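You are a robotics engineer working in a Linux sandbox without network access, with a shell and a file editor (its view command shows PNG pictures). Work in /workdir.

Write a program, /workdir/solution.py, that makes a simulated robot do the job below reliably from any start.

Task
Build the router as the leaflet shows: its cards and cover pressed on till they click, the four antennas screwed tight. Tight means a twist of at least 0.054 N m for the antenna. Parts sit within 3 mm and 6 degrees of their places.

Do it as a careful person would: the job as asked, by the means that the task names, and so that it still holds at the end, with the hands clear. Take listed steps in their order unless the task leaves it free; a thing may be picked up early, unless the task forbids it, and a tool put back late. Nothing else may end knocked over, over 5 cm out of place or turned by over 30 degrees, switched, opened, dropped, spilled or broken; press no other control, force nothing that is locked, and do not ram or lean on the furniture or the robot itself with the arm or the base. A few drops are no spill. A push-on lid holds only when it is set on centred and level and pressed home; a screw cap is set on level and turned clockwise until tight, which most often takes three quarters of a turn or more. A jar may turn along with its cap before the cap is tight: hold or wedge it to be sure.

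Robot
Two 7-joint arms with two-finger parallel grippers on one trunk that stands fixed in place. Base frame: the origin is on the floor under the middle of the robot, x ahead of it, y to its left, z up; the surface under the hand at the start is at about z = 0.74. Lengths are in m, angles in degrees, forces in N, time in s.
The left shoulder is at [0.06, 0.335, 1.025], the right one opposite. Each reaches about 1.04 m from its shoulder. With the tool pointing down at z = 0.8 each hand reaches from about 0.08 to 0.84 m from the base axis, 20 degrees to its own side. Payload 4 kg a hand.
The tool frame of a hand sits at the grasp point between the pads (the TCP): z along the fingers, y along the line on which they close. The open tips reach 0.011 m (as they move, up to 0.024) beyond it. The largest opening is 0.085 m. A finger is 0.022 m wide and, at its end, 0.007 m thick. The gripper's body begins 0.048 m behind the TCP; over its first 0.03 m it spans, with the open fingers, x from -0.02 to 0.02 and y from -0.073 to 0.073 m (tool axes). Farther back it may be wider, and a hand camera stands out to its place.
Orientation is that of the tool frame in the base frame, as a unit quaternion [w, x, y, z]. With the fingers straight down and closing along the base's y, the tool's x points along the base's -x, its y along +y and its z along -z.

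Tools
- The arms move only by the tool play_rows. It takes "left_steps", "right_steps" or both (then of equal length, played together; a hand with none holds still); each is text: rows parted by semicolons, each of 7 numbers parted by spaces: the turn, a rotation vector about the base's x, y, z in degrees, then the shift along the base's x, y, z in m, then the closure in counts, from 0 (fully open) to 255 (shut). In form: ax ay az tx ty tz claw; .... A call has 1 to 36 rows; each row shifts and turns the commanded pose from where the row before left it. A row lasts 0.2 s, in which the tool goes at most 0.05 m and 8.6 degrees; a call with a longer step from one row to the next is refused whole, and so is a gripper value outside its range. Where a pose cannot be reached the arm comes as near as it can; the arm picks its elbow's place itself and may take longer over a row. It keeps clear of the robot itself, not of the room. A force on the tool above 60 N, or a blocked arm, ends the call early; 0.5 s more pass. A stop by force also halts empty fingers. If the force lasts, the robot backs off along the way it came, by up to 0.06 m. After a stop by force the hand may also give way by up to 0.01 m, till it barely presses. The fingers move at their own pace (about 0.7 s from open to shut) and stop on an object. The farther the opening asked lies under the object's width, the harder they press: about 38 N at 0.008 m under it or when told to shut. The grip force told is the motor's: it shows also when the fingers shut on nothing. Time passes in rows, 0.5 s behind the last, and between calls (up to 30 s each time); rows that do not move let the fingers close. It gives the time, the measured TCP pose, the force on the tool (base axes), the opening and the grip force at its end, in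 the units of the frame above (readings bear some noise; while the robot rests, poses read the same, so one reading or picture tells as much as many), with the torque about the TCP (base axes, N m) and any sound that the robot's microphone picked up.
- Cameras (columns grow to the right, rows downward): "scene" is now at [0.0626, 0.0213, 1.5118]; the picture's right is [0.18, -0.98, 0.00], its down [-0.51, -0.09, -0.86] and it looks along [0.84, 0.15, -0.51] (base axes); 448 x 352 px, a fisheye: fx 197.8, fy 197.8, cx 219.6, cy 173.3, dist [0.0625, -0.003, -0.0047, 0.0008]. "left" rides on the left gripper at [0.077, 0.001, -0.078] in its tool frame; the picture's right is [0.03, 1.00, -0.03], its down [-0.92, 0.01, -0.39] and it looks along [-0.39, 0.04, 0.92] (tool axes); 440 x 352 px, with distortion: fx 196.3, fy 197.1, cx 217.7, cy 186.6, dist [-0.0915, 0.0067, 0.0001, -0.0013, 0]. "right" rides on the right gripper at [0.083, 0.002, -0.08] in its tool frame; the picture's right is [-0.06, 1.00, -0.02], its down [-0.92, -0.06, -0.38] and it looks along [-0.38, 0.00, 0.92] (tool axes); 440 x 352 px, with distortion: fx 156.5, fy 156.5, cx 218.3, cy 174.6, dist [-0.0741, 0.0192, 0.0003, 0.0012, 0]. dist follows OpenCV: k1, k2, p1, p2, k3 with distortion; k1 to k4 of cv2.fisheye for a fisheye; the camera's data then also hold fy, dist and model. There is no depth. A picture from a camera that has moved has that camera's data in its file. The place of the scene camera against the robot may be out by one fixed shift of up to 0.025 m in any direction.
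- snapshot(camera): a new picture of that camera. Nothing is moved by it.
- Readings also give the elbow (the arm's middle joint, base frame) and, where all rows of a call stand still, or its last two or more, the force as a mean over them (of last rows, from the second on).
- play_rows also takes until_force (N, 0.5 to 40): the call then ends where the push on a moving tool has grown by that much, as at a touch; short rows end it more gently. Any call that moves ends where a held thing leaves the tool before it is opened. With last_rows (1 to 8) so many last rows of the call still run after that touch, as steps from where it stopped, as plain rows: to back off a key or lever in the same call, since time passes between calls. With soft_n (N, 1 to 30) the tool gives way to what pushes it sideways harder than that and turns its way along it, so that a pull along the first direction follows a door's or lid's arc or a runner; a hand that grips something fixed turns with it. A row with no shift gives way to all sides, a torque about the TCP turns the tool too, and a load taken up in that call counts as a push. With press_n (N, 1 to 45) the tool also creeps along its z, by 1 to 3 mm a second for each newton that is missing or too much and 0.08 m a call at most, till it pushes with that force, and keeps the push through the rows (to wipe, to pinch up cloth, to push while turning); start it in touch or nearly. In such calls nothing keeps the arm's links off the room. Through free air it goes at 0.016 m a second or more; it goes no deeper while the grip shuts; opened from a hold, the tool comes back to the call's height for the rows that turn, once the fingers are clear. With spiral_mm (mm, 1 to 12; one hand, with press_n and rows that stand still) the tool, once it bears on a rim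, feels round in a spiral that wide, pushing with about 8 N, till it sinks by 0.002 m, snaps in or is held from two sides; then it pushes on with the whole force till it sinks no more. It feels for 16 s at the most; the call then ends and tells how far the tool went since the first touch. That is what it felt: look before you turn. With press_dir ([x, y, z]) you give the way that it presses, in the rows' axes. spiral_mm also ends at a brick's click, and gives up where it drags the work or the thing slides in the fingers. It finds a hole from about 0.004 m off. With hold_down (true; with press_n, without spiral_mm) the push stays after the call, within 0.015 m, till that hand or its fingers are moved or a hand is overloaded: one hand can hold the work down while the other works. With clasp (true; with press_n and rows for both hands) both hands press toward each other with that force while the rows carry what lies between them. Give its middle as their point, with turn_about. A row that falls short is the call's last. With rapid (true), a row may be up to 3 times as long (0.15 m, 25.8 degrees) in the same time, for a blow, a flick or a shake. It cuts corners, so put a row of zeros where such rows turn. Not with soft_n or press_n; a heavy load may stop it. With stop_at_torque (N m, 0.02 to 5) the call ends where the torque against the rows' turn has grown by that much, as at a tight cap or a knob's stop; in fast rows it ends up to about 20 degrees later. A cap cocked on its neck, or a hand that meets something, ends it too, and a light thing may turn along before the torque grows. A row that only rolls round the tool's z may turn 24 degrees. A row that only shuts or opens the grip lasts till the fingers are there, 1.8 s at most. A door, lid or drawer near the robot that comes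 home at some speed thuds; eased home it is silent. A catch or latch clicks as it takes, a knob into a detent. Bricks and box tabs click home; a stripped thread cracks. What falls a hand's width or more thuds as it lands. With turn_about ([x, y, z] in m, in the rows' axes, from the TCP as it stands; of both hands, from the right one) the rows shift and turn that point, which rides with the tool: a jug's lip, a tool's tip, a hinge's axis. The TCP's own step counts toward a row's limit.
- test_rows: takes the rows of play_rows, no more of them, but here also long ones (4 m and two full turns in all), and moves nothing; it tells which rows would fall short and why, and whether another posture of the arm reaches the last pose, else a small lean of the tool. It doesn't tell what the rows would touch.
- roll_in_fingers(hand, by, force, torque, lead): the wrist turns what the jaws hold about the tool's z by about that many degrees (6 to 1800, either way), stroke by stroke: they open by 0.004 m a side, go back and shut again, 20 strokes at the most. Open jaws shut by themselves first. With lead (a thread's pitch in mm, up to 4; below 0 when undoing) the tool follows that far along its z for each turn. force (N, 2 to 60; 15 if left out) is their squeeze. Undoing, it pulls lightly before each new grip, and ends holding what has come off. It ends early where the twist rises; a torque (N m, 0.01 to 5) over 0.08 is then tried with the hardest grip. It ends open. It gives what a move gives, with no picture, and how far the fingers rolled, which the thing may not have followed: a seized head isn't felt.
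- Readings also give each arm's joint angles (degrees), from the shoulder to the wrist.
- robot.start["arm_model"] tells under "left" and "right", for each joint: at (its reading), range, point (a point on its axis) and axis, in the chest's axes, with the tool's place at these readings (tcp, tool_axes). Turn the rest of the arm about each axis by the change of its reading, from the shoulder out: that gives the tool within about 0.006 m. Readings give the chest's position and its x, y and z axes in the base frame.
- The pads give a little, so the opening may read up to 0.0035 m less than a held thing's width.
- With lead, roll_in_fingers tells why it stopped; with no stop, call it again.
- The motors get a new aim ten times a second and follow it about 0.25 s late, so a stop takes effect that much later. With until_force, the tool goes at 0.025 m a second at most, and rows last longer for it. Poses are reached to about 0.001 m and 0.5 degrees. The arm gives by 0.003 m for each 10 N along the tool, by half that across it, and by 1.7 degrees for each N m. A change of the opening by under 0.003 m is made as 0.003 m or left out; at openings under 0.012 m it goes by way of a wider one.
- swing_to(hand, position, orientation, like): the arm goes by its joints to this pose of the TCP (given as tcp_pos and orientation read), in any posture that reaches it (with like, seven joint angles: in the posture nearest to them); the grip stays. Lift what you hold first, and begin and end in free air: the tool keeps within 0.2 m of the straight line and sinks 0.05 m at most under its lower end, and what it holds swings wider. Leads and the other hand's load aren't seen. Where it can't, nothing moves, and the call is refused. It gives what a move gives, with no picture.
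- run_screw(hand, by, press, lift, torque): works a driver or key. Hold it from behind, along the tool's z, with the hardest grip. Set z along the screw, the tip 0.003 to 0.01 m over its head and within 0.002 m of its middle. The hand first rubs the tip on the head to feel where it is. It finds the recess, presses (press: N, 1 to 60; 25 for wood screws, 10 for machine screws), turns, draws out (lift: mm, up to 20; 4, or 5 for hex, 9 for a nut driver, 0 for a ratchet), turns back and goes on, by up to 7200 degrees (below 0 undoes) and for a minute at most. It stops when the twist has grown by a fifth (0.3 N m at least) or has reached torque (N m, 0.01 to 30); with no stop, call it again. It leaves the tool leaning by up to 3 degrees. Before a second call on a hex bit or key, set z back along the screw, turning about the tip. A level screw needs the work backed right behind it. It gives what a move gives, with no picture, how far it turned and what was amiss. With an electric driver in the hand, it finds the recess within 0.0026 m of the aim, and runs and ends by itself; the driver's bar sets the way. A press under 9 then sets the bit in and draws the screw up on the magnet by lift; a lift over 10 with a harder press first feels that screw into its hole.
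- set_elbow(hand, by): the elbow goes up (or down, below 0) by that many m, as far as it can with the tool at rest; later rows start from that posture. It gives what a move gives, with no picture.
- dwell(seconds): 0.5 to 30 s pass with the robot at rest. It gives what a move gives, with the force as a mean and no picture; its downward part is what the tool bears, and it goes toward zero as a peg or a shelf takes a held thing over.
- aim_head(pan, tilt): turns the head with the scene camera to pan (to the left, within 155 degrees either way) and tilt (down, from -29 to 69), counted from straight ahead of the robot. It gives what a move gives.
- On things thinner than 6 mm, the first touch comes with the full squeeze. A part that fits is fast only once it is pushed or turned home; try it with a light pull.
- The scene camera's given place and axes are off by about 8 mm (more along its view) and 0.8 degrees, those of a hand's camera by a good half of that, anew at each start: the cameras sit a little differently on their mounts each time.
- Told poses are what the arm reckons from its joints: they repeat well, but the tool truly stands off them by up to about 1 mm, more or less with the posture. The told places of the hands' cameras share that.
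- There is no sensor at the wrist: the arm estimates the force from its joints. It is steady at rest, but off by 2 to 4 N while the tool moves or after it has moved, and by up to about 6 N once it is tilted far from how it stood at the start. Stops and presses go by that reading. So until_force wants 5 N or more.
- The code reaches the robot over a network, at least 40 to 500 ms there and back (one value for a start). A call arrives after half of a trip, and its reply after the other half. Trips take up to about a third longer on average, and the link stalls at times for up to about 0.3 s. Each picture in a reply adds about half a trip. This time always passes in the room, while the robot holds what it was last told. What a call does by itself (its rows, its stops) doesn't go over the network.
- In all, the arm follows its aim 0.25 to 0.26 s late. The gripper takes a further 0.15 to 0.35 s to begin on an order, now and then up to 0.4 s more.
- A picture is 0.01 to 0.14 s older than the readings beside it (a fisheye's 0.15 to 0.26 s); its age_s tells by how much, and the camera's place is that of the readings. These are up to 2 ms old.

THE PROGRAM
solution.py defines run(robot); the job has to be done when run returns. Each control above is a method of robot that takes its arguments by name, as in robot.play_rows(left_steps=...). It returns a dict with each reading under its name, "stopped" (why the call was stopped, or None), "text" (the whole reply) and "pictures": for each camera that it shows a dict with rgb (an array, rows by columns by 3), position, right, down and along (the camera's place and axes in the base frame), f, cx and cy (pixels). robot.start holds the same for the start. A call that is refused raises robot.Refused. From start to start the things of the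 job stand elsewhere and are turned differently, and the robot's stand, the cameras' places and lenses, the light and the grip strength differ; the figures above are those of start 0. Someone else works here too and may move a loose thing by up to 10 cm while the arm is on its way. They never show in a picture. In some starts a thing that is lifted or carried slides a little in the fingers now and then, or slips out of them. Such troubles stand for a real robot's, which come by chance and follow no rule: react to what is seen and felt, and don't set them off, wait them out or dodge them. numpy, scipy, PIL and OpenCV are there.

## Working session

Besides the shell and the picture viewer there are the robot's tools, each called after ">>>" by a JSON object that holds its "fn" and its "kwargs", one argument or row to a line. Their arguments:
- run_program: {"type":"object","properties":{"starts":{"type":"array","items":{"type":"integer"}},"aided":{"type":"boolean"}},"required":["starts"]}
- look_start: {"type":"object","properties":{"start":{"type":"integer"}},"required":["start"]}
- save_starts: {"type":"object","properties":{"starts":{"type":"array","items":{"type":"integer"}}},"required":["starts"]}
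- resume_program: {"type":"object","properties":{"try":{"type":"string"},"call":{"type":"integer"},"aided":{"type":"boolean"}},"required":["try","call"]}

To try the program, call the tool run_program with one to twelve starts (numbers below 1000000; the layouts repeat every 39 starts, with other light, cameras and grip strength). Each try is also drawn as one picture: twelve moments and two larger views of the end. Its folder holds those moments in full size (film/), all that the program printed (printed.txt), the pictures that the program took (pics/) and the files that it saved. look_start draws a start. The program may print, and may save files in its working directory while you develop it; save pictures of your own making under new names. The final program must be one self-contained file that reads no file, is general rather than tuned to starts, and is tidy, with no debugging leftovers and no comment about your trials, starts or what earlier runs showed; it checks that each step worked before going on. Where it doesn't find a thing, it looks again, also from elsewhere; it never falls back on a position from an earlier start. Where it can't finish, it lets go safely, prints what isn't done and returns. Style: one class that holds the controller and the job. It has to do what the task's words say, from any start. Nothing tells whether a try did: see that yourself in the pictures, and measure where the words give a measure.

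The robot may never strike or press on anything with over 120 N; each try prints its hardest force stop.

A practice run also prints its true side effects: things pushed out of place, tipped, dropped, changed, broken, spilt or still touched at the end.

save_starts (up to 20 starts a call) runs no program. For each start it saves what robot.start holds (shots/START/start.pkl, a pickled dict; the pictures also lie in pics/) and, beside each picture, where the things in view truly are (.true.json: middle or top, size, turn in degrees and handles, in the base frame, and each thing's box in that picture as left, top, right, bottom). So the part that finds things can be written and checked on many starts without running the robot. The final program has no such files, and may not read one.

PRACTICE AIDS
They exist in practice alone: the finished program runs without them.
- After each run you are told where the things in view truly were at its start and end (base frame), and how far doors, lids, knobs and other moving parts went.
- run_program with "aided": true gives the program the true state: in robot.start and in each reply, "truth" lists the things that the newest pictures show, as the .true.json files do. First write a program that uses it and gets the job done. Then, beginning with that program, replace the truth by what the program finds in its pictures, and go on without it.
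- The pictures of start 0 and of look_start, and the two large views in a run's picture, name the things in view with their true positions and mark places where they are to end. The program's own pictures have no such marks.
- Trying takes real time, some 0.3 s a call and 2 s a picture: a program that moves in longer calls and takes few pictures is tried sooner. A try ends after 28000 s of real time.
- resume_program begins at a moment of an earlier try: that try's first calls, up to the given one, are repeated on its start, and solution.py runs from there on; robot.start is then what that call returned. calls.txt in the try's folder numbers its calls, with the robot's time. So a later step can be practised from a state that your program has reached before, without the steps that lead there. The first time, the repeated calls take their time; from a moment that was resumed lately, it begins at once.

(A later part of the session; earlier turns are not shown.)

```bash
cd /workdir && sed -n 1,620p src/e_class.py
```

```text
# ---------------------------------------------------------------- the controller and the job

INSIDE = ["main board", "blue card", "red card", "yellow card", "small heat sink", "copper heat sink",
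          "light guide", "battery", "fan"]
SIDES = [(0, 0), (10, 30), (10, -30)]
TALL_SIDES = [(0, 0), (45, -25), (45, 25)]


class RouterBuilder:
    """Finds the parts with the hands' cameras and fits them in the leaflet's order."""

    def __init__(self, robot):
        self.robot, self.now, self.clicked = robot, robot.start, False
        self.hand = "right"
        self.arms = {}
        for hand, side in HANDS.items():
            shoulder = np.add(robot.start["arm_model"][hand]["point"][1], robot.start["chest position"]) * 1000
            bracket = inv(self.pose(hand)) @ camera_pose(robot.start["pictures"][hand])
            self.arms[hand] = Record(shoulder=shoulder, bracket=bracket, mount=np.eye(4), aim=self.pose(hand), opening=WIDE,
                                     home=frame((400, 420 * side, 1050)) @ spin(180) @ DOWN, white=None, whiter=None)
        self.scale, self.mat, self.load, self.holders = 0.96, None, None, []
        self.parts = [Record(name=name, sort=sort, pose=None, seat=None, done=not sort.seats, tries=0, ghosts=[], misses=[])
                      for name, sort in KINDS.items() for _ in sort.seats or [None]]
        self.shell = self.parts[0]

    # ------------------------------------------------------------ what is where

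    @property
    def arm(self):
        return self.arms[self.hand]

    @property
    def zoom(self):
        return np.diag([self.scale] * 3 + [1])

    def named(self, *names):
        return [part for part in self.parts if part.name in names]

    def middle(self, part, pose=None):
        return carry(part.pose if pose is None else pose, UP * part.sort.size[2] * self.scale / 2)

    def top(self, part, pose):
        """The corners of a part's top."""
        return carry(pose @ self.zoom @ part.sort.box, CUBE[1::2])

    def likes(self, part, pose):
        """The poses in which a part looks the same as in this one."""
        return np.array([pose @ spin(turn) for turn in range(0, 360, part.sort.repeat)])

    def seat(self, part):
        return self.named(part.sort.base)[0].pose @ frame(np.multiply(part.seat, self.scale))

    def near_seat(self, part, pose, within):
        return bool(part.seat) and norm(self.seat(part)[:2, 3] - self.middle(part, pose)[:2]) < within

    def over(self, box, point):
        """Whether a point is over or under one of the bench's boxes."""
        return np.abs(carry(inv(self.mat @ self.zoom @ box), point)[:2]).max() < 1

    def sits(self, part):
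        """Whether a part lies in its seat, as last seen. What is yet to be made fast may stand a little proud."""
        sort = part.sort
        error = inv(self.seat(part)) @ part.pose
        turn = math.remainder(heading(error[:, 0]), sort.repeat)
        proud = np.sort(self.top(part, error)[:, 2])[2:].mean() - sort.size[2] * self.scale - 2 * bool(sort.fixing)
        limit = min(0.7 * sort.depth, 3.3) + 0.3 * max(part.tries - 1, 0)
        return norm(self.middle(part, error)[:2]) < 3.5 and -6 < proud < limit and tilt(error) < 8 and abs(turn) < 8

    def others(self, part):
        """The things that may hide a part: all that are known, but for those that it may have been put on."""
        return [other for other in self.parts if other.pose is not None and other is not part
                and not (part.tries and other.name in ("shell", "main board"))]

    def neighbours(self, part, within):
        """The loose parts that lie less than some way from a part, the nearest first."""
        def gap(other):
            return gaps(part.pose @ self.zoom @ part.sort.box[None], other.pose @ self.zoom @ other.sort.box, within)[0]

        return sorted((other for other in self.parts if other is not part and not other.done and gap(other) < within), key=gap)

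    def blocks(self, but=None):
        """The boxes of all that is known to stand on the bench."""
        return [box for part in self.parts if part.pose is not None and part is not but
                for box in part.pose @ self.zoom @ part.sort.blocks]

    def obstacles(self, but=None):
        if self.mat is None:
            return np.array([block((200, 1200), (-900, 900), (0, 900))])
        unseen = [UNSEEN] * all(part.pose is None for part in self.named("antenna"))
        return np.array([self.mat @ self.zoom @ box for box in [TABLE, MAT, *RAILS, *unseen]] + self.holders + self.blocks(but))

    def clearance(self, poses):
        """How near the hand and its load come to anything in these poses."""
        boxes = gripper(self.arm.opening)
        if self.load:
            boxes = np.r_[boxes, inv(self.load.tool) @ self.zoom @ self.load.part.sort.blocks]
        theirs = self.obstacles(self.load and self.load.part)
        if self.mat is not None:
            theirs = np.r_[theirs, [self.mat @ LEAFLET]]
        return gaps(np.array(poses)[:, None] @ boxes, theirs).min()

    # ------------------------------------------------------------ moving

    def pose(self, hand=None):
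        w, x, y, z = self.now[f"{hand or self.hand}_orientation"]
        return frame(np.multiply(self.now[f"{hand or self.hand}_tcp_pos"], 1000),
                     Rotation.from_quat([x, y, z, w]).as_rotvec(degrees=True))

    def width(self):
        return max(self.now[f"{self.hand}_gripper_width"] * 1000, 0)

    def posture(self, hand, pose):
        """The joint angles that give a pose with the elbow up; None if they come near a limit or a straight wrist."""
        upper, fore, wrist = 421, 314, 309.5
        reach = carry(pose, (0, 0, -wrist)) - self.arms[hand].shoulder
        span = norm(reach)
        if not 280 < span < 722 or reach[0] < 220:
            return None
        elbow = math.acos((span ** 2 - upper ** 2 - fore ** 2) / (2 * upper * fore))
        pitch = math.acos(reach[2] / span) - math.atan2(fore * math.sin(elbow), upper + fore * math.cos(elbow))
        pitch, elbow, side = math.degrees(pitch), math.degrees(elbow), HANDS[hand]
        rest = nod(-pitch - elbow) @ spin(-heading(reach)) @ pose
        joints = [-side * heading(reach), pitch, 0, elbow, side * heading(rest[:2, 2]), tilt(rest), -side * heading(rest[2, :2])]
        return joints if rest[0, 2] > 0.3 and joints[5] < 110 and abs(joints[6]) < 145 else None

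    def play(self, poses, slack=6, **options):
        """Moves the working hand through poses, one to a row. Tells whether it got to the last, but for `slack`."""
        arm = self.arm
        claw = round(255 * (1 - arm.opening / WIDE))
        for first in range(0, len(poses), 36):
            rows = []
            for pose in poses[first:first + 36]:
                step, arm.aim = step_between(arm.aim, pose), pose
                rows.append("%.4f %.4f %.4f %.6f %.6f %.6f %d" % (*step[3:], *step[:3] / 1000, claw))
            self.now = self.robot.play_rows(**{f"{self.hand}_steps": ";".join(rows)}, **options)
            self.clicked |= any(sound in str(self.now.get("heard")) for sound in ("snap", "click"))
            if self.load:
                self.load.part.pose = self.pose() @ inv(self.load.tool)
            if self.now["stopped"] or "press_n" in options or norm(step_between(arm.aim, self.pose())) > slack:
                arm.aim = self.pose()
                return False
        return True

    def swing(self, pose):
        """Goes to a pose by the joints, which brings the arm back into its usual posture, if it finds a way."""
        x, y, z, w = Rotation.from_matrix(pose[:3, :3]).as_quat().tolist()
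        with contextlib.suppress(self.robot.Refused):
            self.now = self.robot.swing_to(hand=self.hand, position=(pose[:3, 3] / 1000).tolist(), orientation=[w, x, y, z],
                                           like=self.posture(self.hand, pose))
            self.arm.aim = self.pose() if self.now["stopped"] else pose

    def route(self, start, end, pace=40):
        """Poses along a straight line, on which the wrist rolls the way that keeps it off its stops."""
        ends = []
        for pose in (start, end):
            lean = bend(-UP, pose[:3, 2])
            outward = heading(pose[:3, 3] - self.arm.shoulder)
            roll = heading((spin(-outward) @ frame(turn=-lean) @ pose)[:, 0])
            ends.append(np.r_[pose[:3, 3], lean, outward + roll])
        way = ends[1] - ends[0]
        count = math.ceil(max(norm(way[:3]) / pace, (norm(way[3:6]) + abs(way[6])) / 8.4, 0.5))
        return [frame(at[:3], at[3:6]) @ spin(at[6] + 180) @ DOWN for at in np.linspace(*ends, count + 1)[1:]]

    def shift(self, by, pace=15, **options):
        return self.play(self.route(self.arm.aim, frame(by) @ self.arm.aim, pace), **options)

    def set_fingers(self, opening):
        self.arm.opening = min(opening, WIDE)
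        self.play([self.arm.aim])

    def path(self, goal):
        """The lowest way to a goal, up, across and down, that is clear and within reach."""
        start, best = self.arm.aim, None
        for height in min(start[2, 3], goal[2, 3]) + np.arange(0, 300, 20):
            up, over = (raised(pose, max(height - pose[2, 3], 0)) for pose in (start, goal))
            merit = min(self.clearance([up] + self.route(up, over, 12)), 10)
            merit -= 3 * sum(self.posture(self.hand, pose) is None for pose in [up] + self.route(up, over))
            if best is None or merit > best[0] + 1:
                best = merit, up, over
            if merit == 10:
                break
        corners = [start, *best[1:], goal]
        return [pose for here, there in zip(corners, corners[1:]) if norm(step_between(here, there)) > 1e-3
                for pose in self.route(here, there) + [there]] or [goal]

    def travel(self, goal):
        """Takes the working hand to a pose through free air. Tells whether it got there, with its load."""
        for attempt in range(3):
            joints = self.now[f"{self.hand}_joint angles"]
            if attempt == 2 or joints[1] < -10 or abs(joints[2]) > 90:
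                self.go_home()
            if self.play(self.path(goal), slack=6 if attempt else 2.2):
                return self.holding() or not self.load
            if self.load and not self.holding():
                break
        return False

    def go_home(self):
        """Takes the working hand aside, and its elbow back up."""
        there = self.play(self.path(self.arm.home)) or self.play(self.path(self.arm.home))
        if not there or abs(self.now[f"{self.hand}_joint angles"][2]) > 20:
            self.shift(UP * max(self.arm.home[2, 3] - self.arm.aim[2, 3], 0), 40)
            self.swing(self.arm.home)

    def use(self, hand):
        """Makes a hand the working one; the other gets out of its way."""
        if hand != self.hand:
            self.go_home()
            self.hand = hand

    def line_up(self, target, way):
        """Comes in to a pose from the side of `way`, and again with a better aim while the arm's friction leaves it off."""
        steps = [frame(way * height) @ target for height in (9, 6, 3, 1, 0)]
        for _ in range(4):
            self.play(self.route(self.arm.aim, steps[0]) + steps)
            error = step_between(target, self.pose())
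            aside = error[:3] - way * (way @ error[:3])
            if self.now["stopped"] or norm(aside) < 0.3:
                return
            self.arm.aim = placed(frame(turn=error[3:] * 0.7) @ target, target[:3, 3] + aside * 0.9)

    def feel(self, goal, way, past, pace=1.0):
        """Goes on to `past` beyond a goal unless something is touched. Gives how far short of the goal it ends."""
        short = (self.pose() - goal)[:3, 3] @ way
        while True:
            through = self.shift(-way * (short + past), pace, until_force=6)
            before, short = short, (self.pose() - goal)[:3, 3] @ way
            if through or short < 1.5 or before - short < 0.7:
                return short

    # ------------------------------------------------------------ looking

    def picture(self):
        """A view from the working hand, in which its own fingers are marked as not clear."""
        arm = self.arm
        view = straighten(self.robot.snapshot(camera=self.hand)["pictures"][self.hand])
        view.camera = view.told @ arm.mount
        view.clear &= 1 - cv2.dilate(shadow(view, self.pose() @ gripper(self.width())[:-1]), np.ones((3, 3)))
        teal = None if arm.whiter is None else self.mat_colour(view)
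        view.white = arm.white = arm.white if teal is None else np.float32(teal * arm.whiter)
        return view

    def mat_colour(self, view):
        colours, valid = plan_view(view, self.mat @ frame((0, -38, 0)), 390, 140, 6, view.clear & 1 - shadow(view, self.blocks()))
        return np.median(colours[valid > 0], axis=0) + 1 if valid.sum() > 150 else None

    def vantage(self, point, distance, outward, across, roll):
        """The reachable, free pose nearest to one from which the camera sees a point from a given side."""
        facing = spin(heading(point - self.arm.shoulder))
        for more, farther in sorted(itertools.product(range(-60, 61, 4), range(0, 200, 20)), key=lambda c: abs(c[0]) + c[1] / 8):
            sight = facing @ frame(turn=(across, -outward - more, 0))
            pose = sight @ spin(180 + roll) @ nod(13) @ DOWN
            pose = placed(pose, point + sight[:3, 2] * (distance + farther) - carry(pose, self.arm.bracket[:3, 3]))
            if self.posture(self.hand, pose) and self.clearance([pose]) > 14:
                return pose
        return self.arm.home

    def look(self, point, distance, outward=0, across=0, roll=0):
        self.arm.opening = WIDE
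        self.travel(self.vantage(point, distance, outward, across, roll))
        return self.picture()

    def look_round(self, point, distance, sides):
        """Views of a point from several sides, by the working hand if it is near enough."""
        if norm((point - self.arm.shoulder)[:2]) > 840:
            self.use(min(HANDS, key=lambda hand: norm(point - self.arms[hand].shoulder)))
        return [self.look(point, distance, *side) for side in sides]

    def sights(self, part, pose, views):
        """Pairs each view with the pixels in which nothing known can hide the part. In a socket only its top counts."""
        whole = pose @ self.zoom @ part.sort.box
        boxes = [box for other in self.others(part) for box in other.pose @ self.zoom @ other.sort.blocks]
        sights = [(view, view.clear & 1 - shadow(view, [box for box in boxes if may_hide(box, whole, view.camera[:3, 3])]))
                  for view in views]
        if part.name in INSIDE and self.near_seat(part, pose, 8) and tilt(pose) < 25:
            x, y, z = part.sort.size / (2, 2, 1) + ((-2, -2, -11) if part.name == "main board" else 4)
            top = pose @ self.zoom @ block((-x, x), (-y, y), (z - 5, z - 1))
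            return [(view, clear & shadow(view, [top])) for view, clear in sights]
< truncated lines 281-368 >
...(4, fair)), parts):
                if part.pose is None:
                    score, pose = self.pick_out(part, looks, faces)
                    part.pose = pose if score > good else None
            parts = [part for part in parts if part.pose is None]
            if not parts:
                return
        raise RuntimeError(f"the {parts[0].name} is nowhere to be seen")

    def locate(self, part):
        """Measures a part's pose from close by, searching for it if it isn't where it was. Gives the views."""
        for _ in range(8):
            point, tall = self.middle(part), part.name == "antenna"
            views = self.look_round(point, 130 + 0.7 * part.sort.size.max(), TALL_SIDES if tall else SIDES)
            score, pose = self.examine(part, part.pose, views)
            if score < (0.55 if self.near_seat(part, pose, 8) else 0.66):
                score, pose = max((score + 0.02, pose), self.pick_out(part, [(point, views)], 4), key=lambda item: item[0])
            if score < 0.53 * 0.8 ** min(len(part.ghosts), 3):
                part.ghosts.append(point)
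                part.pose = None
                self.find([part], [carry(inv(self.mat), point)[:2]])
                continue
            part.pose = pose
            if norm(self.middle(part) - point) < 30:
                self.check_neighbours(part, views)
                return views
        raise RuntimeError(f"the {part.name} can't be made out")

    def check_neighbours(self, part, views):
        """Notes where the loose parts around a part are now, in case they have been moved."""
        for other in self.neighbours(part, 100):
            seen = [resemblance(other.sort.shape, other.pose, self.scale, [sight]) for sight in self.sights(other, other.pose, views)]
            if 0 < max(seen) < 0.4:
                score, pose = self.pick_out(other, [(self.middle(part), views)], 1)
                other.pose = pose if score > 0.6 else other.pose

    def check_base(self, part, views):
        """Measures anew what a part is to sit on, since that has some play. Each view may move it by 1 mm at most."""
        base = self.named(part.sort.base)[0]
        spread = (1, 1, FIXED, FIXED, FIXED, 0.4)
        seen = fit(base.sort.shape, base.pose, self.scale, self.sights(base, base.pose, views), spread, (1.1, 0.5)).pose
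        step = twist(inv(base.pose) @ seen)
        step /= max(norm(step / spread) / len(views), 1)
        base.pose = base.pose @ frame(step[:3], step[3:])

    def find_shell(self):
        sort = self.shell.sort
        for point in np.array([(620, 0, 745), (560, -250, 745), (560, 220, 745), (420, 0, 745), (780, -100, 745)]):
            view = self.look(point, 415)
            view.white = np.float32(np.percentile(view.rgb[view.clear > 0], 95, axis=0))
            sights, found = [(view, view.clear)], [(0, None)]
            for (_, guess), turn in itertools.product(scan(view, view.clear, sort, self.scale, frame(point), 300)[:2], (0, 180)):
                view.white = self.shell_colour(view, guess)
                pose = fit(sort.shape, guess @ spin(turn), self.scale, sights, (10, 10, 20, FIXED, FIXED, 5), (3, 1.5, 0.5)).pose
                found.append((resemblance(sort.shape, pose, self.scale, sights), pose))
            score, pose = max(found, key=lambda item: item[0])
            if score > 0.45:
                self.mat = self.shell.pose = pose
                return
        raise RuntimeError("the router's shell is nowhere to be seen")

    @staticmethod
    def shell_colour(view, pose):
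        return np.float32(np.percentile(plan_view(view, raised(pose, DECK), 100, 60, 4, view.clear)[0], 75, axis=(0, 1)))

    def calibrate(self, hand, spread):
        """Views the shell from all round, to learn its pose and size and how the hand's camera really sits."""
        self.use(hand)
        arm, shell = self.arm, self.shell
        sides = ((280, 0, 0, 0), (230, 10, 0, 90), (220, 10, -35, 30), (200, 30, 0, 0), (220, 10, 35, -30),
                 (230, 10, 0, -90), (160, -15, 0, 0))
        views = [self.look(carry(shell.pose, UP * 20), *side) for side in sides]
        found = fit(shell.sort.shape, shell.pose, self.scale, [(view, view.clear) for view in views], spread,
                    (5, 3, 1.5, 0.5), (5, 5, 8, 0.6, 0.6, 0.6))
        self.mat = shell.pose = found.pose
        self.scale, arm.mount = found.scale, found.shifted
        for view in views:
            view.camera = view.told @ arm.mount
        whites = [self.shell_colour(view, shell.pose) for view in views[:-1]]
        arm.white = whites[0]
        arm.whiter = np.median([white / self.mat_colour(view) for white, view in zip(whites, views)], axis=0)

    # ------------------------------------------------------------ planning

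    def holds(self, part, pose, options):
        """For each grip and hand, the best way to hold a part that lies in a pose; with endless cost if there is none."""
        rooms = np.array([2, 3.5, 5.5, 8, 11])
        obstacles = self.obstacles(part)
        obstacles = obstacles[gaps(obstacles, pose @ self.zoom @ part.sort.box, 250.0) < 250]
        likes, found = self.likes(part, pose), []
        for grip in options:
            best = {hand: Record(cost=math.inf) for hand in HANDS}
            for like, tool in zip(likes, likes @ grip.tool):
                postures = {hand: self.posture(hand, tool) for hand in HANDS if tool[2, 2] < 0.05 and abs(tool[2, 1]) < 0.6}
                hands = [hand for hand, joints in postures.items() if joints and self.posture(hand, raised(tool, 50))]
                if not hands:
                    continue
                boxes = tool @ np.array([gripper(min(round(grip.width + 2 * room, 1), WIDE)) for room in rooms])
                spare = np.minimum.accumulate(gaps(boxes, obstacles, 1.0).min(1)) + 0.2
                misses = sum(norm((tool - missed)[:3, 3]) < 15 and abs(tool[:, 1] @ missed[:, 1]) > 0.9 for missed in part.misses)
                room = rooms[max((spare > 0).sum() - 2 * misses, 1) - 1]
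                cost = (grip.cost / 2 + 25 / room ** 2 + 3 * misses + 6 * max(-spare[0], 0) + awkwardness(tool)
                        - gaps(boxes[0], self.mat @ LEAFLET, 0.0).sum() / 25)
                for hand in hands if spare[0] > -2.5 else ():
                    total = cost + (postures[hand][6] / 130) ** 2 + 0.3 * (hand != self.hand)
                    if total < best[hand].cost:
                        best[hand] = Record(cost=total, hand=hand, grip=grip, pose=like, opening=grip.width + 1.3 * room + 2)
            found += best.values()
        return found

    def rests(self, part, faces):
        """Poses on some of its faces in which a part may be put down, at the best free spot of each half of the mat."""
        size, others = part.sort.size * self.scale, self.obstacles(part)[2:]
        best = []
        for side in (-1, 1):
            places = np.array(list(itertools.product(np.arange(0, 341, 20) * side, range(-140, 41, 20), [0])))
            spots = np.array([self.mat @ frame(place) for place in places])
            room = np.minimum(gaps(spots @ block((-1, 1), (-1, 1), (0, 10)), others, norm(size) / 2 + 35), places[:, 1] + 200)
            choice = np.argmax(room - norm(spots[:, :2, 3] - (600, 0), axis=1) / 20)
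            best.append((room[choice], spots[choice]))
        return [spot @ spin(turn) @ grounded(face, size) for room, spot in best if room > max(best[0][0], best[1][0]) - 15
                for face in faces for turn in range(0, 360 if tilt(face) else part.sort.repeat, 45)]

    def plan(self, part, aside=False):
        """The first of the fewest and easiest moves that bring a part to its seat, or else `aside` to a free spot.

        A part that has fallen over is first stood up at a free spot.
        """
        fallen, options = tilt(part.pose) > 35, grips(part.sort, self.scale)
        if fallen:
            options += [grip for grip in (rod_grips if part.name == "antenna" else corner_grips)(part.sort, self.scale)
                        if gaps(grip.tool @ gripper(grip.width + 4), self.zoom @ part.sort.blocks).min() > 0]
        goals = self.rests(part, FACES[:1]) if aside or fallen else [self.seat(part)]
        holds = [self.holds(part, pose, options) for pose in (part.pose, *goals)]
        if min(first.cost + last.cost for row in holds[1:] for first, last in zip(holds[0], row)) > 11:
            faces = [nod(90) @ spin(turn) for turn in range(0, part.sort.repeat, 90)] if fallen else FACES[:1]
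            holds += [self.holds(part, pose, options) for pose in self.rests(part, faces)]
        costs = np.array([[hold.cost for hold in row] for row in holds])
        moves = costs[:, None] + costs + 5
        to_go = np.full(len(holds), math.inf)
        to_go[1:1 + len(goals)] = 0
        for _ in range(3):
            to_go = np.minimum(to_go, (moves.min(2) + to_go).min(1))
        total = moves[0] + to_go[:, None]
        stop, choice = np.unravel_index(total.argmin(), total.shape)
        return Record(first=holds[0][choice], last=holds[stop][choice], seating=stop == 1 and not (aside or fallen),
                      cost=total.min(), cramped=costs[0].min() > 9)

    # ------------------------------------------------------------ handling

    def holding(self):
        return bool(self.load) and abs(self.width() - self.load.width) < 4.5

    def let_go(self, opening, rise):
        self.load = None
        self.set_fingers(opening)
        self.shift(rising(self.arm.aim) * rise)

    def straddle(self, part, goal):
        """Lowers the open fingers round a part. Gives how far short of the goal they end.

        Round a lying antenna they go down till they bear; if one is stopped early, they roll the antenna clear.
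        """
        way, rolls = rising(goal), part.name == "antenna" and 60 < tilt(part.pose) < 120
        if self.feel(goal, way, 3 * rolls, 2) > 4 and rolls:
            across = np.cross(UP, np.cross(goal[:3, 1], UP)) * 14
            boxes, obstacles = raised(goal, 3) @ gripper(self.arm.opening), self.obstacles(part)
            aside = max((across, -across), key=lambda by: gaps(frame(by) @ boxes, obstacles, 0.0).sum() - by[0] / 100)
            self.shift(aside, 2, press_n=7, press_dir=[0, 0, -1])
        return (self.pose() - goal)[:3, 3] @ way

    def take(self, part, hold, views):
        """Picks a part up, after a last look that it still lies there. Tells whether the fingers got hold of it."""
        self.use(hold.hand)
        part.pose, grip = hold.pose, hold.grip
        way, bite = rising(part.pose @ grip.tool), part.sort.size[2] - part.sort.lows[0]
        self.arm.opening = min(hold.opening, WIDE)
        goal = part.pose @ grip.tool
        if self.travel(frame(way * (bite + 22)) @ goal):
            view = self.picture()
            pose = min(self.likes(part, self.refine(part, part.pose, views + [view])[1]), key=lambda like: norm(like - hold.pose))
            score = resemblance(part.sort.shape, pose, self.scale, self.sights(part, pose, [view]))
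            if score < 0.3 or norm((pose @ grip.tool - goal)[:3, 3]) > 6:
                return False
            part.pose, goal = pose, pose @ grip.tool
            self.line_up(frame(way * (bite + 6)) @ goal, way)
            if self.straddle(part, goal) < max(2.2, 0.35 * bite):
                self.set_fingers(0)
                error = twist(inv(goal) @ self.pose()) * (1, 0, 1, 0, 1, 0)
                self.load = Record(part=part, width=grip.width, tool=grip.tool @ frame(error[:3], error[3:]))
                if self.holding():
                    self.shift(UP * 30, 8)
                    return True
            self.let_go(hold.opening, bite + 14)
        part.misses.append(goal)
        return False

    def lower(self, part, hold):
        """Lowers the load into its seat, feeling round for it if it comes down on the rim. Tells whether it went in."""
        depth, turn = part.sort.depth * self.scale, spin(round(heading((inv(self.seat(part)) @ hold.pose)[:, 0]) / 15) * 15)
        if not self.travel(raised(self.seat(part) @ turn @ self.load.tool, depth + 12)):
            return False
        self.check_base(part, [self.picture()])
        goal = self.seat(part) @ turn @ self.load.tool
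        enough = 0.4 * depth + (1.1 if part.sort.fixing else 0.4)
        self.line_up(raised(goal, depth + 2.5), UP)
        if self.feel(goal, UP, 5) > enough and self.holding():
            self.play([self.arm.aim] * 3, press_n=8, spiral_mm=3, press_dir=[0, 0, -1])
        return (self.pose() - goal)[2, 3] < enough + 0.3

    def set_down(self, pose):
        """Carries the load to a pose on the bench and lowers it till it bears. Tells whether it got there."""
        goal = pose @ self.load.tool
        return self.travel(raised(goal, 12)) and self.feel(goal, UP, 10) < 5

    def put(self, plan):
        """Carries the load to its seat or to a free spot and leaves it there; failing that, where it was taken from."""
        part, hold = self.load.part, plan.last
        for _ in range(3):
            if not self.holding() or (self.lower(part, hold) if plan.seating else self.set_down(hold.pose)):
                break
        if self.holding() and norm((part.pose - hold.pose)[:3, 3]) > 18:
            self.set_down(plan.first.pose)
        if self.holding():
            self.let_go(min(hold.opening, hold.grip.width + 9), part.sort.size[2] - part.sort.lows[0] + 20)
        else:
            self.load = None
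            part.pose = self.resting(part, part.pose)

    def move(self, part, plan, views):
        if plan.cost < math.inf and self.take(part, plan.first, views):
            part.tries, part.ghosts, self.clicked = part.tries + 1, [], False
            self.put(plan)
        else:
            part.ghosts.append(self.middle(part))

    def press(self, part):
        """Presses a part home with the shut fingertips. Tells whether it clicked or, if it has no catch, went down."""
        top, catch = self.top(part, part.pose).mean(0), part.sort.fixing == "click"
        for lean, hand in sorted(itertools.product(range(0, 50, 5), HANDS), key=lambda c: c[0] + 22 * (c[1] != self.hand)):
            pose = spin(heading(top - self.arms[hand].shoulder) + 180) @ nod(lean) @ DOWN
            pose = placed(pose, top - carry(pose, (-min(lean, 11), 0, fingertip(0))))
            if self.posture(hand, pose) and self.posture(hand, raised(pose, 30)):
                break
        self.use(hand)
        self.arm.opening = 0
        if self.travel(raised(pose, 14)) and self.feel(pose, UP, 6, 1.5) < 7:
            for force in (22, 30, 38, 45):
                if not self.clicked:
                    self.play([self.arm.aim] * 6, press_n=force, press_dir=[0, 0, -1])
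            for _ in range(8):
                if catch and not self.clicked and norm(self.now[f"{hand}_ft_force"]) < 53:
                    self.shift(-UP * 1.5)
```

```bash
cd /workdir && sed -n 278,372p src/e_class.py
```

```text
            x, y, z = part.sort.size / (2, 2, 1) + ((-2, -2, -11) if part.name == "main board" else 4)
            top = pose @ self.zoom @ block((-x, x), (-y, y), (z - 5, z - 1))
            return [(view, clear & shadow(view, [top])) for view, clear in sights]
        return sights

    def resting(self, part, pose):
        """The pose, flat on the table, on the mat or in its seat, that a part seen in about this pose would have."""
        middle = self.middle(part, pose)
        floor = self.mat[2, 3] - 8 * self.scale * (not self.over(MAT, middle))
        floor = self.seat(part)[2, 3] if self.near_seat(part, pose, 8) else floor
        return frame((*middle[:2], floor)) @ grounded(pose, part.sort.size * self.scale)

    def trust(self, part, pose):
        """What a sighting is worth: less inside something else, where the leaflet may stand, or where it misled before."""
        middle = self.middle(part, pose)
        core = frame(middle) @ block((-1, 1), (-1, 1), (0, 1))
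        fixed = [other.pose @ self.zoom @ other.sort.blocks for other in self.parts if other.done and other is not part]
        sunk = sum(gaps(core, theirs) < -1 for theirs in (np.concatenate([*fixed, self.mat @ self.zoom @ [TABLE, MAT]]), self.obstacles(part)))
        ghosts = sum(norm(middle - spot) < 15 for spot in part.ghosts)
        return self.over(TABLE, middle) * 0.7 ** sunk * 0.85 ** ghosts * 0.9 ** (gaps(core, self.mat @ LEAFLET) < -10)

    def refine(self, part, guess, views):
        """The pose near a guess that matches the views best, after how much they resemble the part there.

        Outside its seat a part is taken to lie flat, unless the views speak clearly against it or something is in the way.
        """
        sort, sights, seated = part.sort, self.sights(part, guess, views), self.near_seat(part, guess, 8)
        hazes = (1.1, 0.5) if seated or part.name == "cover" else (2.2, 1.1, 0.5)
        loose = fit(sort.shape, guess, self.scale, sights, (8, 8, 6, *sort.sway), hazes).pose
        found = [(resemblance(sort.shape, loose, self.scale, sights), loose, 0.03)]
        for seed in (loose, guess):
            flat = self.resting(part, seed)
            upright = np.abs(flat[2, :3]).round()
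            spread = np.r_[3 * (1 - upright), np.minimum(3 * upright, sort.sway)] + FIXED
            flat = fit(sort.shape, flat, self.scale, sights, spread, hazes[-2:]).pose
            agrees = norm(self.top(part, loose) - self.top(part, flat), axis=1).max() < 1.7 and tilt(flat) < 45
            free = not seated and gaps(raised(flat, 2) @ self.zoom @ sort.blocks, self.obstacles(part)).min() > -1
            found.append((resemblance(sort.shape, flat, self.scale, sights), flat, 0.13 * (agrees or free)))
            if agrees and found[-1][0] > 0.7:
                break
        score, pose, _ = max(found, key=lambda item: item[0] + item[2])
        return score * self.trust(part, pose), pose

    def examine(self, part, guess, views):
        """Refines a guess. An antenna that lies is also tried end for end; one that stands upside down shows its bore."""
        score, pose = self.refine(part, guess, views)
        if part.name != "antenna":
            return score, pose
        flipped = pose @ frame(UP * part.sort.size[2] * self.scale) @ DOWN
        upright, upended = sorted((pose, flipped), key=tilt)
        if tilt(upright) > 50:
            return max((score, pose), self.refine(part, flipped, views), key=lambda item: item[0])
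        end = np.mean([plan_view(view, upended, 4, 4, 4, view.clear)[0] for view in views], axis=(0, 3)).ravel()
        return score, upended if part.tries and end[4] < 0.5 * end[1::2].min() else upright

    def leads(self, part, point, views, faces):
        """Rough poses, with their scores, at which views of a point may show the part on one of so many faces."""
        plane, lyings, found = frame((*point[:2], self.mat[2, 3])), FACES[:faces], []
        if part.name == "antenna" and faces == 1:
            return spot_rods(views[1:], self.scale, plane, [0])
        if part.name == "antenna":
            lyings, found = FACES[1:2], spot_rods(views, self.scale, plane, range(0, 80, 7))
        known = [other.pose @ self.zoom @ other.sort.box for other in self.others(part)] * (faces == 1 and not part.tries)
        clear = views[0].clear & 1 - shadow(views[0], known)
        for lying, level in itertools.product(lyings, (0, 18) if part.tries else (0,)):
            found += scan(views[0], clear, part.sort, self.scale, raised(plane, level), 140 + part.sort.size.max() / 3, lying)
        return [(score - 0.15 * (norm((self.middle(part, pose) - point)[:2]) / 170) ** 2, pose) for score, pose in found]

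    def pick_out(self, part, looks, faces):
        """The best sighting of a part, as (score, pose), in sets of views given with their points."""
        def vacant(pose):
            return all(norm((self.middle(part, pose) - self.middle(twin))[:2]) > 12
                       for twin in self.others(part) if twin.name == part.name)

        leads = [(*lead, views) for point, views in looks for lead in self.leads(part, point, views, faces) if vacant(lead[1])]
        tried, found = [], [(0, None)]
        for _, guess, views in sorted(leads, key=lambda lead: -lead[0] * self.trust(part, lead[1]) ** 0.3):
            if len(tried) < 3 + 2 * faces and all(norm(step_between(guess, other)) > 15 for other in tried):
                tried.append(guess)
                score, pose = self.examine(part, guess, views)
                found.append((score * vacant(pose), pose))
        return max(found, key=lambda item: item[0])

    def find(self, parts, spots):
        """Looks for parts at some spots of the bench, and for those that aren't there all over it."""
        tall, distance = parts[0].name == "antenna", 225 + 0.45 * parts[-1].sort.size.max()
        areas = [spots] + [[spot] for spot in sorted(SPOTS, key=lambda spot: math.dist(spot, spots[0]))]
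        for fair, area in itertools.product((0.47, 0.3), areas):
            points = carry(self.mat, [(*spot, 70 * tall) for spot in area])
            looks = [(point, self.look_round(point, distance, TALL_SIDES if tall else SIDES[:2])) for point in points]
            for (faces, good), part in itertools.product(((1, 0.7), (1, fair), (4, fair)), parts):
                if part.pose is None:
                    score, pose = self.pick_out(part, looks, faces)
                    part.pose = pose if score > good else None
            parts = [part for part in parts if part.pose is None]
```

```bash
cd /workdir && sed -n 620,760p src/e_class.py; cat dev_log.py; cat t45.py
```

```text
                    self.shift(-UP * 1.5)
        proud = (self.pose() - pose)[2, 3]
        for _ in range(3):
            if (self.pose() - pose)[2, 3] < 20:
                self.shift(UP * 40)
        return self.clicked if catch else proud < 2.2

    def height(self, part):
        """How high a standing antenna's foot is, measured the same way each time; None if it isn't there."""
        sights = self.sights(part, part.pose, self.look_round(self.middle(part), 190, TALL_SIDES[1:]))
        pose = fit(part.sort.shape, raised(part.pose, -1.5), self.scale, sights, (2, 2, 4, 1, 1), (1.1, 0.5, 0.3)).pose
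        return pose[2, 3] if resemblance(part.sort.shape, pose, self.scale, sights) > 0.4 else None

    def turn(self, poses, angle):
        """Turns an antenna clockwise, stroke by stroke through these poses, in a grip that slips once it is tight."""
        self.arm.opening = 26
        middle = len(poses) // 2
        if not self.travel(raised(poses[middle], 40)):
            return False
        self.line_up(raised(poses[middle], 30), UP)
        reached = self.feel(poses[middle], UP, 0, 4) < 4
        if reached:
            self.play(poses[middle::-1])
            for _ in range(math.ceil(angle / 8.4 / (len(poses) - 1))):
                self.set_fingers(12 * self.scale - 3)
                self.play(poses[1:])
                self.set_fingers(22)
                self.play(poses[-2::-1])
        self.shift(UP * 35)
        return reached

    def strokes(self, part):
        """The hand, and its poses, for the longest clockwise stroke on an antenna that stands on its stud."""
        obstacles, found = self.obstacles(part), []
        for hand, grip in itertools.product(HANDS, grips(part.sort, self.scale)):
            facing = frame(part.pose[:3, 3]) @ spin(heading(part.pose[:3, 3] - self.arms[hand].shoulder) + 180)
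            poses = []
            for turn in np.arange(4.2, 110, 8.4):
                ends = np.array([facing @ spin(sign * turn) @ grip.tool for sign in (1, -1)])
                if not all(self.posture(hand, raised(end, 15)) for end in ends) or gaps(ends[:, None] @ gripper(26), obstacles).min() < 5:
                    break
                poses = [ends[0], *poses, ends[1]]
            found.append((len(poses) - 2 * awkwardness(grip.tool) - 3 * (hand != self.hand), hand, poses))
        return max(found, key=lambda item: item[0])[1:]

    def screw(self, part):
        """Screws an antenna on till more turning takes it no lower. Tells whether it went down and came tight."""
        hand, poses = self.strokes(part)
        self.use(hand)
        heights = [self.seat(part)[2, 3], self.height(part)]
        for angle in (1200, 450, 450, 450):
            if heights[-1] and poses and self.turn(poses, angle):
                heights.append(self.height(part))
                if heights[-1] and max(heights) - heights[-1] > 1 and heights[-2] - heights[-1] < 0.4:
                    return True
        return False

    # ------------------------------------------------------------ the job

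    def install(self, part):
        """Brings a part to its seat and makes it fast, going by where it is seen to be before each move."""
        self.clicked, part.done, threaded = part.done, False, part.sort.fixing == "screw"
        for _ in range(10):
            views = self.locate(part)
            if self.near_seat(part, part.pose, 30):
                self.check_base(part, views)
            if self.sits(part):
                part.pose = self.resting(part, part.pose)
                part.done = self.screw(part) if threaded else not part.sort.fixing or self.press(part)
                if part.done:
                    return
                views = self.locate(part)
                if threaded and self.sits(part):
                    return
            plan = self.plan(part)
            crowd = [other for other in self.neighbours(part, 25) if not other.tries and len(other.misses) < 2]
            if plan.cramped and crowd:
                views = self.locate(crowd[0])
                self.move(crowd[0], self.plan(crowd[0], aside=True), views)
                crowd[0].tries += 1
            else:
                self.move(part, plan, views)
        raise RuntimeError(f"the {part.name} won't go into its place")

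    def install_all(self, name):
        for seat in KINDS[name].seats:
            part = min((part for part in self.named(name) if not part.seat), key=lambda part: norm((part.pose - self.mat)[:2, 3]))
            part.seat = seat
            self.install(part)

    def check_inside(self):
        """Looks once more, before the cover hides them, that the parts are still in their seats."""
        views = self.look_round(self.middle(self.shell), 210, SIDES)
        for part in self.named(*INSIDE[1:]):
            score, pose = self.refine(part, part.pose, views)
            if score < 0.35 or not self.near_seat(part, pose, 5):
                self.install(part)

    def survey(self):
        for self.hand in ("left", "right"):
            self.swing(self.arm.home)
        self.find_shell()
        self.calibrate("right", (10, 10, 15, FIXED, FIXED, 3, 4))
        self.calibrate("left", (1, 1, 0.5, FIXED, FIXED, 0.3))
        self.find(self.named("antenna"), [(-290, 30)])
        self.holders = [part.pose @ HOLDER for part in self.named("antenna")]
        self.find(self.named("cover"), [(-280, -80)])
        self.use("right")
        self.find(self.named(*INSIDE), [(240, 90), (400, 90), (400, -110), (240, -110), (50, -150)])

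    def build(self):
        try:
            self.survey()
            for name in INSIDE:
                self.install_all(name)
            self.check_inside()
            self.install_all("cover")
            self.install_all("antenna")
        except (RuntimeError, self.robot.Refused) as trouble:
            print(f"Stopped: {trouble}.")
            if self.holding():
                self.feel(raised(self.arm.aim, -300), UP, 0, 3)
                self.let_go(self.load.width + 10, 40)
        self.go_home()
        missing = [part.name for part in self.parts if not part.done]
        print("Not done: " + ", ".join(missing) + "." if missing else "The router is built.")


def run(robot):
    RouterBuilder(robot).build()

# ======== dev only
import pickle, time, os, traceback
np.set_printoptions(suppress=True, linewidth=250, precision=2)
TN={'shell':'router shell','main board':'main board','blue card':'blue radio card','red card':'red radio card','yellow card':'yellow radio card','small heat sink':'small heat sink','copper heat sink':'copper heat sink','fan':'cooling fan','light guide':'light guide','battery':'backup battery','cover':'router cover','antenna':'antenna'}
class Spy:
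    def __init__(s, robot):
        s.r=robot; s.start=robot.start; s.Refused=robot.Refused; s.n=0; s.np=0; s.truth=[]; s.t=0
        s.out=open('moves.txt','w',buffering=1); s.pics=open('pics.pkl','wb'); s.b=None; s.t0=time.time()
    def say(s,*a): print('[%d p%d t%.0f]'%(s.n,s.np,s.t),*a,file=s.out)
    def __getattr__(s,name):
        def f(**k):
            r=getattr(s.r,name)(**k); s.n+=1; s.t=r.get('time_s',s.t); b=s.b
            if name=='snapshot':
                s.truth=r.get('truth') or []
                pickle.dump(dict(cam=k['camera'],tag=str(s.np),pic=r['pictures'][k['camera']],truth=s.truth,state={k:v for k,v in b.now.items() if k not in('pictures','truth','arm_model')},world=s.world()),s.pics); s.pics.flush(); s.np+=1
            else:
                h=b.hand; opt={a:v for a,v in k.items() if 'steps' not in a and name!='swing_to'}
                ex={a:v for a,v in r.items() if not a.startswith(('left_','right_','chest','head','time_s','text','pictures','truth','stopped')) and 'joints allow' not in a and 'stops so' not in a}
                if opt or ex or r['stopped'] or name=='swing_to': s.say('   ',name[:5],h[0],opt,(r['stopped'] or '')[:90],ex,'F',r[h+'_ft_force'],'M',r[h+'_moment'],np.round(np.array(r[h+'_tcp_pos'])*1000,1),'w',r[h+'_gripper_width'],r[h+'_grip_force'])
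            return r
        return f
    def world(s): return {k:v for k,v in vars(s.b).items() if k not in('robot','now')}
def terr(b,part,pose):
    T=[t for t in b.robot.truth if t['name']==TN[part.name]]
    if pose is None or not T: return ''
    c=carry(pose,UP*part.sort.size[2]*b.scale/2); t=min(T,key=lambda t:norm(np.array(t['centre'])*1000-c))
    return 'err %s yaw %.1f tilt %.1f/%s'%((c-np.array(t['centre'])*1000).round(1),math.remainder(heading(pose[:,0])-t['yaw'],min(part.sort.repeat,90)),tilt(pose),t.get('tilt'))
def wrap(name,show):
    f=getattr(RouterBuilder,name,None)
    if f is None: return
    def g(b,*a,**k):
        pre=(b.load.part.pose if name=='check_load' else b.named(a[0].sort.base)[0].pose if name=='check_base' else None)
        r=f(b,*a,**k)
        try: b.robot.say(name,*show(b,r,pre,*a))
        except Exception: b.robot.say(name,'logfail',traceback.format_exc()[-200:])
        return r
    setattr(RouterBuilder,name,g)
def hshow(h): return '%s cost %.1f w %.0f open %.0f lean %.0f'%(h.hand,h.cost,h.grip.width,h.opening,(180-tilt(h.pose@h.grip.tool))*np.sign((h.pose@h.grip.tool)[2,0]+1e-3))
wrap('refine',lambda b,r,pre,p,g,v:(p.name,'%.2f'%r[0],len(v),r[1][:3,3].round(),terr(b,p,r[1])))
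wrap('pick_out',lambda b,r,pre,p,*a:(p.name,'%.2f'%r[0]))
wrap('calibrate',lambda b,r,pre,h,*a:(h,round(b.scale,4),twist(b.arm.mount),terr(b,b.shell,b.shell.pose)))
wrap('sits',lambda b,r,pre,p:(p.name,r,(inv(b.seat(p))@p.pose)[:3,3],round(tilt(p.pose),1),round(math.remainder(heading((inv(b.seat(p))@p.pose)[:,0]),p.sort.repeat),1)))
wrap('plan',lambda b,r,pre,p:(p.name,*((hshow(r.first),'->',hshow(r.last),'cramped'*int(r.cramped),r.seating) if r.cost<1e9 else ())))
wrap('height',lambda b,r,pre,p:('0 gone',) if r is None else (round((r-b.shell.pose[2,3])/b.scale,2),[t['yaw'] for t in b.robot.truth if t['name']=='antenna' and norm(np.array(t['centre'][:2])*1000-p.pose[:2,3])<9],terr(b,p,placed(p.pose,[*p.pose[:2,3],r]))))
wrap('lower',lambda b,r,pre,*a:(r,))
wrap('check_load',lambda b,r,pre,*a:(twist(inv(pre@b.load.tool)@b.pose()),r,'pre',terr(b,b.load.part,pre),'post',terr(b,b.load.part,b.load.part.pose)))
wrap('check_base',lambda b,r,pre,p,v:(twist(inv(pre)@b.named(p.sort.base)[0].pose)[[0,1,5]],terr(b,b.named(p.sort.base)[0],b.named(p.sort.base)[0].pose)))
wrap('line_up',lambda b,r,pre,g,*a:(step_between(g,b.pose()),))
wrap('feel',lambda b,r,pre,g,*a:(step_between(g,b.pose()),))
wrap('take',lambda b,r,pre,p,*a:(p.name,r,round(b.width(),1),np.round(b.now[b.hand+'_joint angles'])))
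wrap('press',lambda b,r,pre,p:(p.name,r))
wrap('screw',lambda b,r,pre,p:(p.name,r))
wrap('strokes',lambda b,r,pre,p:(r[0],len(r[1]),round(180-tilt(r[1][0]))))
_inst=RouterBuilder.install
def _install(b,part):
    s=b.robot; s.say('=== install',part.name,'wall %.0f'%(time.time()-s.t0))
    pickle.dump(s.world(),open('state_%d.pkl'%s.n,'wb'))
    if part.name in STOP_AT: raise RuntimeError('dev stop')
    if not GO_ON: return _inst(b,part)
    try: _inst(b,part)
    except Exception:
        s.say('FAILED',traceback.format_exc()[-500:]); print(part.name,'FAILED',traceback.format_exc()[-70:].strip()); part.done=True
        if b.load: b.let_go(60,40)
RouterBuilder.install=_install
def resume(robot,fn):
    s=Spy(robot); b=s.b=RouterBuilder.__new__(RouterBuilder); vars(b).update(pickle.loads(fn) if isinstance(fn,bytes) else pickle.load(open(fn,'rb'))); b.robot=s
    for p in b.parts: p.sort=KINDS[p.name]; vars(p).setdefault('misses',[])
    b.shell.done=True; vars(b).setdefault('holders',[])
    b.now=robot.dwell(seconds=0.5)
    return b
def run(robot):
    s=Spy(robot); s.b=RouterBuilder(s)
    try: s.b.build()
    except Exception: s.say('CRASH',traceback.format_exc()); print(traceback.format_exc()[-150:])
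    print('wall %.0f sim %.0f pics %d'%(time.time()-s.t0,s.t,s.np))
STOP_AT=(); GO_ON=False
DROP=0; DROP_ONLY=None; EARLY=0.7; SKIP=()
_take=RouterBuilder.take
def _take2(b,part,hold,views):
    rng=np.random.default_rng(int(b.robot.t*1000)); b.fall=None
    if not hasattr(part,'dropped') and (not DROP_ONLY or part.name in DROP_ONLY):
        part.dropped=rng.random()<DROP
        if part.dropped: b.fall=int(rng.integers(0,5) if rng.random()<EARLY else rng.integers(5,9))
    return _take(b,part,hold,views)
RouterBuilder.take=_take2
_play=RouterBuilder.play
def _play2(b,poses,**k):
    if b.load and getattr(b,'fall',None) is not None:
        if 0<=b.fall<len(poses) and not set(k)-{'slack'}:
            n,b.fall=b.fall,None; orig=b.robot.r.play_rows; spy=b.robot; f=spy.__getattr__('play_rows'); op=min(b.load.width+12,85)
            def g(**kw):
                key=b.hand+'_steps'; rows=kw[key].split(';')
                kw[key]=';'.join(r if i<n else r.rsplit(' ',1)[0]+' %d'%round(255*(1-op/85)) for i,r in enumerate(rows[:n+3])); del spy.play_rows
                return f(**kw)
            spy.play_rows=g; _play(b,poses[:n+3]); P=b.load.part.pose; b.set_fingers(op); b.shift(UP*40); b.set_fingers(0); spy.say('DROP',n,len(poses)); return False
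        b.fall-=len(poses)
    return _play(b,poses,**k)
RouterBuilder.play=_play2
_ia=RouterBuilder.install_all
RouterBuilder.install_all=lambda b,name: None if name in SKIP else _ia(b,name)
_ci=RouterBuilder.check_inside
RouterBuilder.check_inside=lambda b: None if SKIP else _ci(b)
_screw=RouterBuilder.screw; NOSCREW=False
RouterBuilder.screw=lambda b,p: True if NOSCREW and sum(q.done for q in b.named('antenna'))<3 else _screw(b,p)
wrap('straddle',lambda b,r,pre,p,g:('%.1f'%r,terr(b,p,p.pose)))
# plans for antennas lying behind the mat
from lab import *
for run,n in (('022_start39',58),('022_start51',153),('022_start51',157),('022_start44',48),('022_start44',69),('022_start56',94),('023_start52',175),('023_start40',166)):
    L=pics(run); b=builder(L[n]); p=[p for p in b.named('antenna') if p.seat and not p.done][0]; p.misses=[]; t=time.time(); r=b.plan(p)
    def sh(h): T=h.pose@h.grip.tool; return '%s c%.1f open %.0f lean %.0f side %.0f tilt %.0f'%(h.hand,h.cost,h.opening,180-tilt(T),math.degrees(math.asin(T[2,1])),tilt(h.pose))
    print(run,n,carry(inv(b.mat),b.middle(p)).round(),'%.0fs'%(time.time()-t),*( (sh(r.first),'->',sh(r.last),'%.0f'%r.cost,inv(r.first.grip.tool@frame(UP*24))[:3,3].round()) if r.cost<1e9 else ['noplan']))
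```

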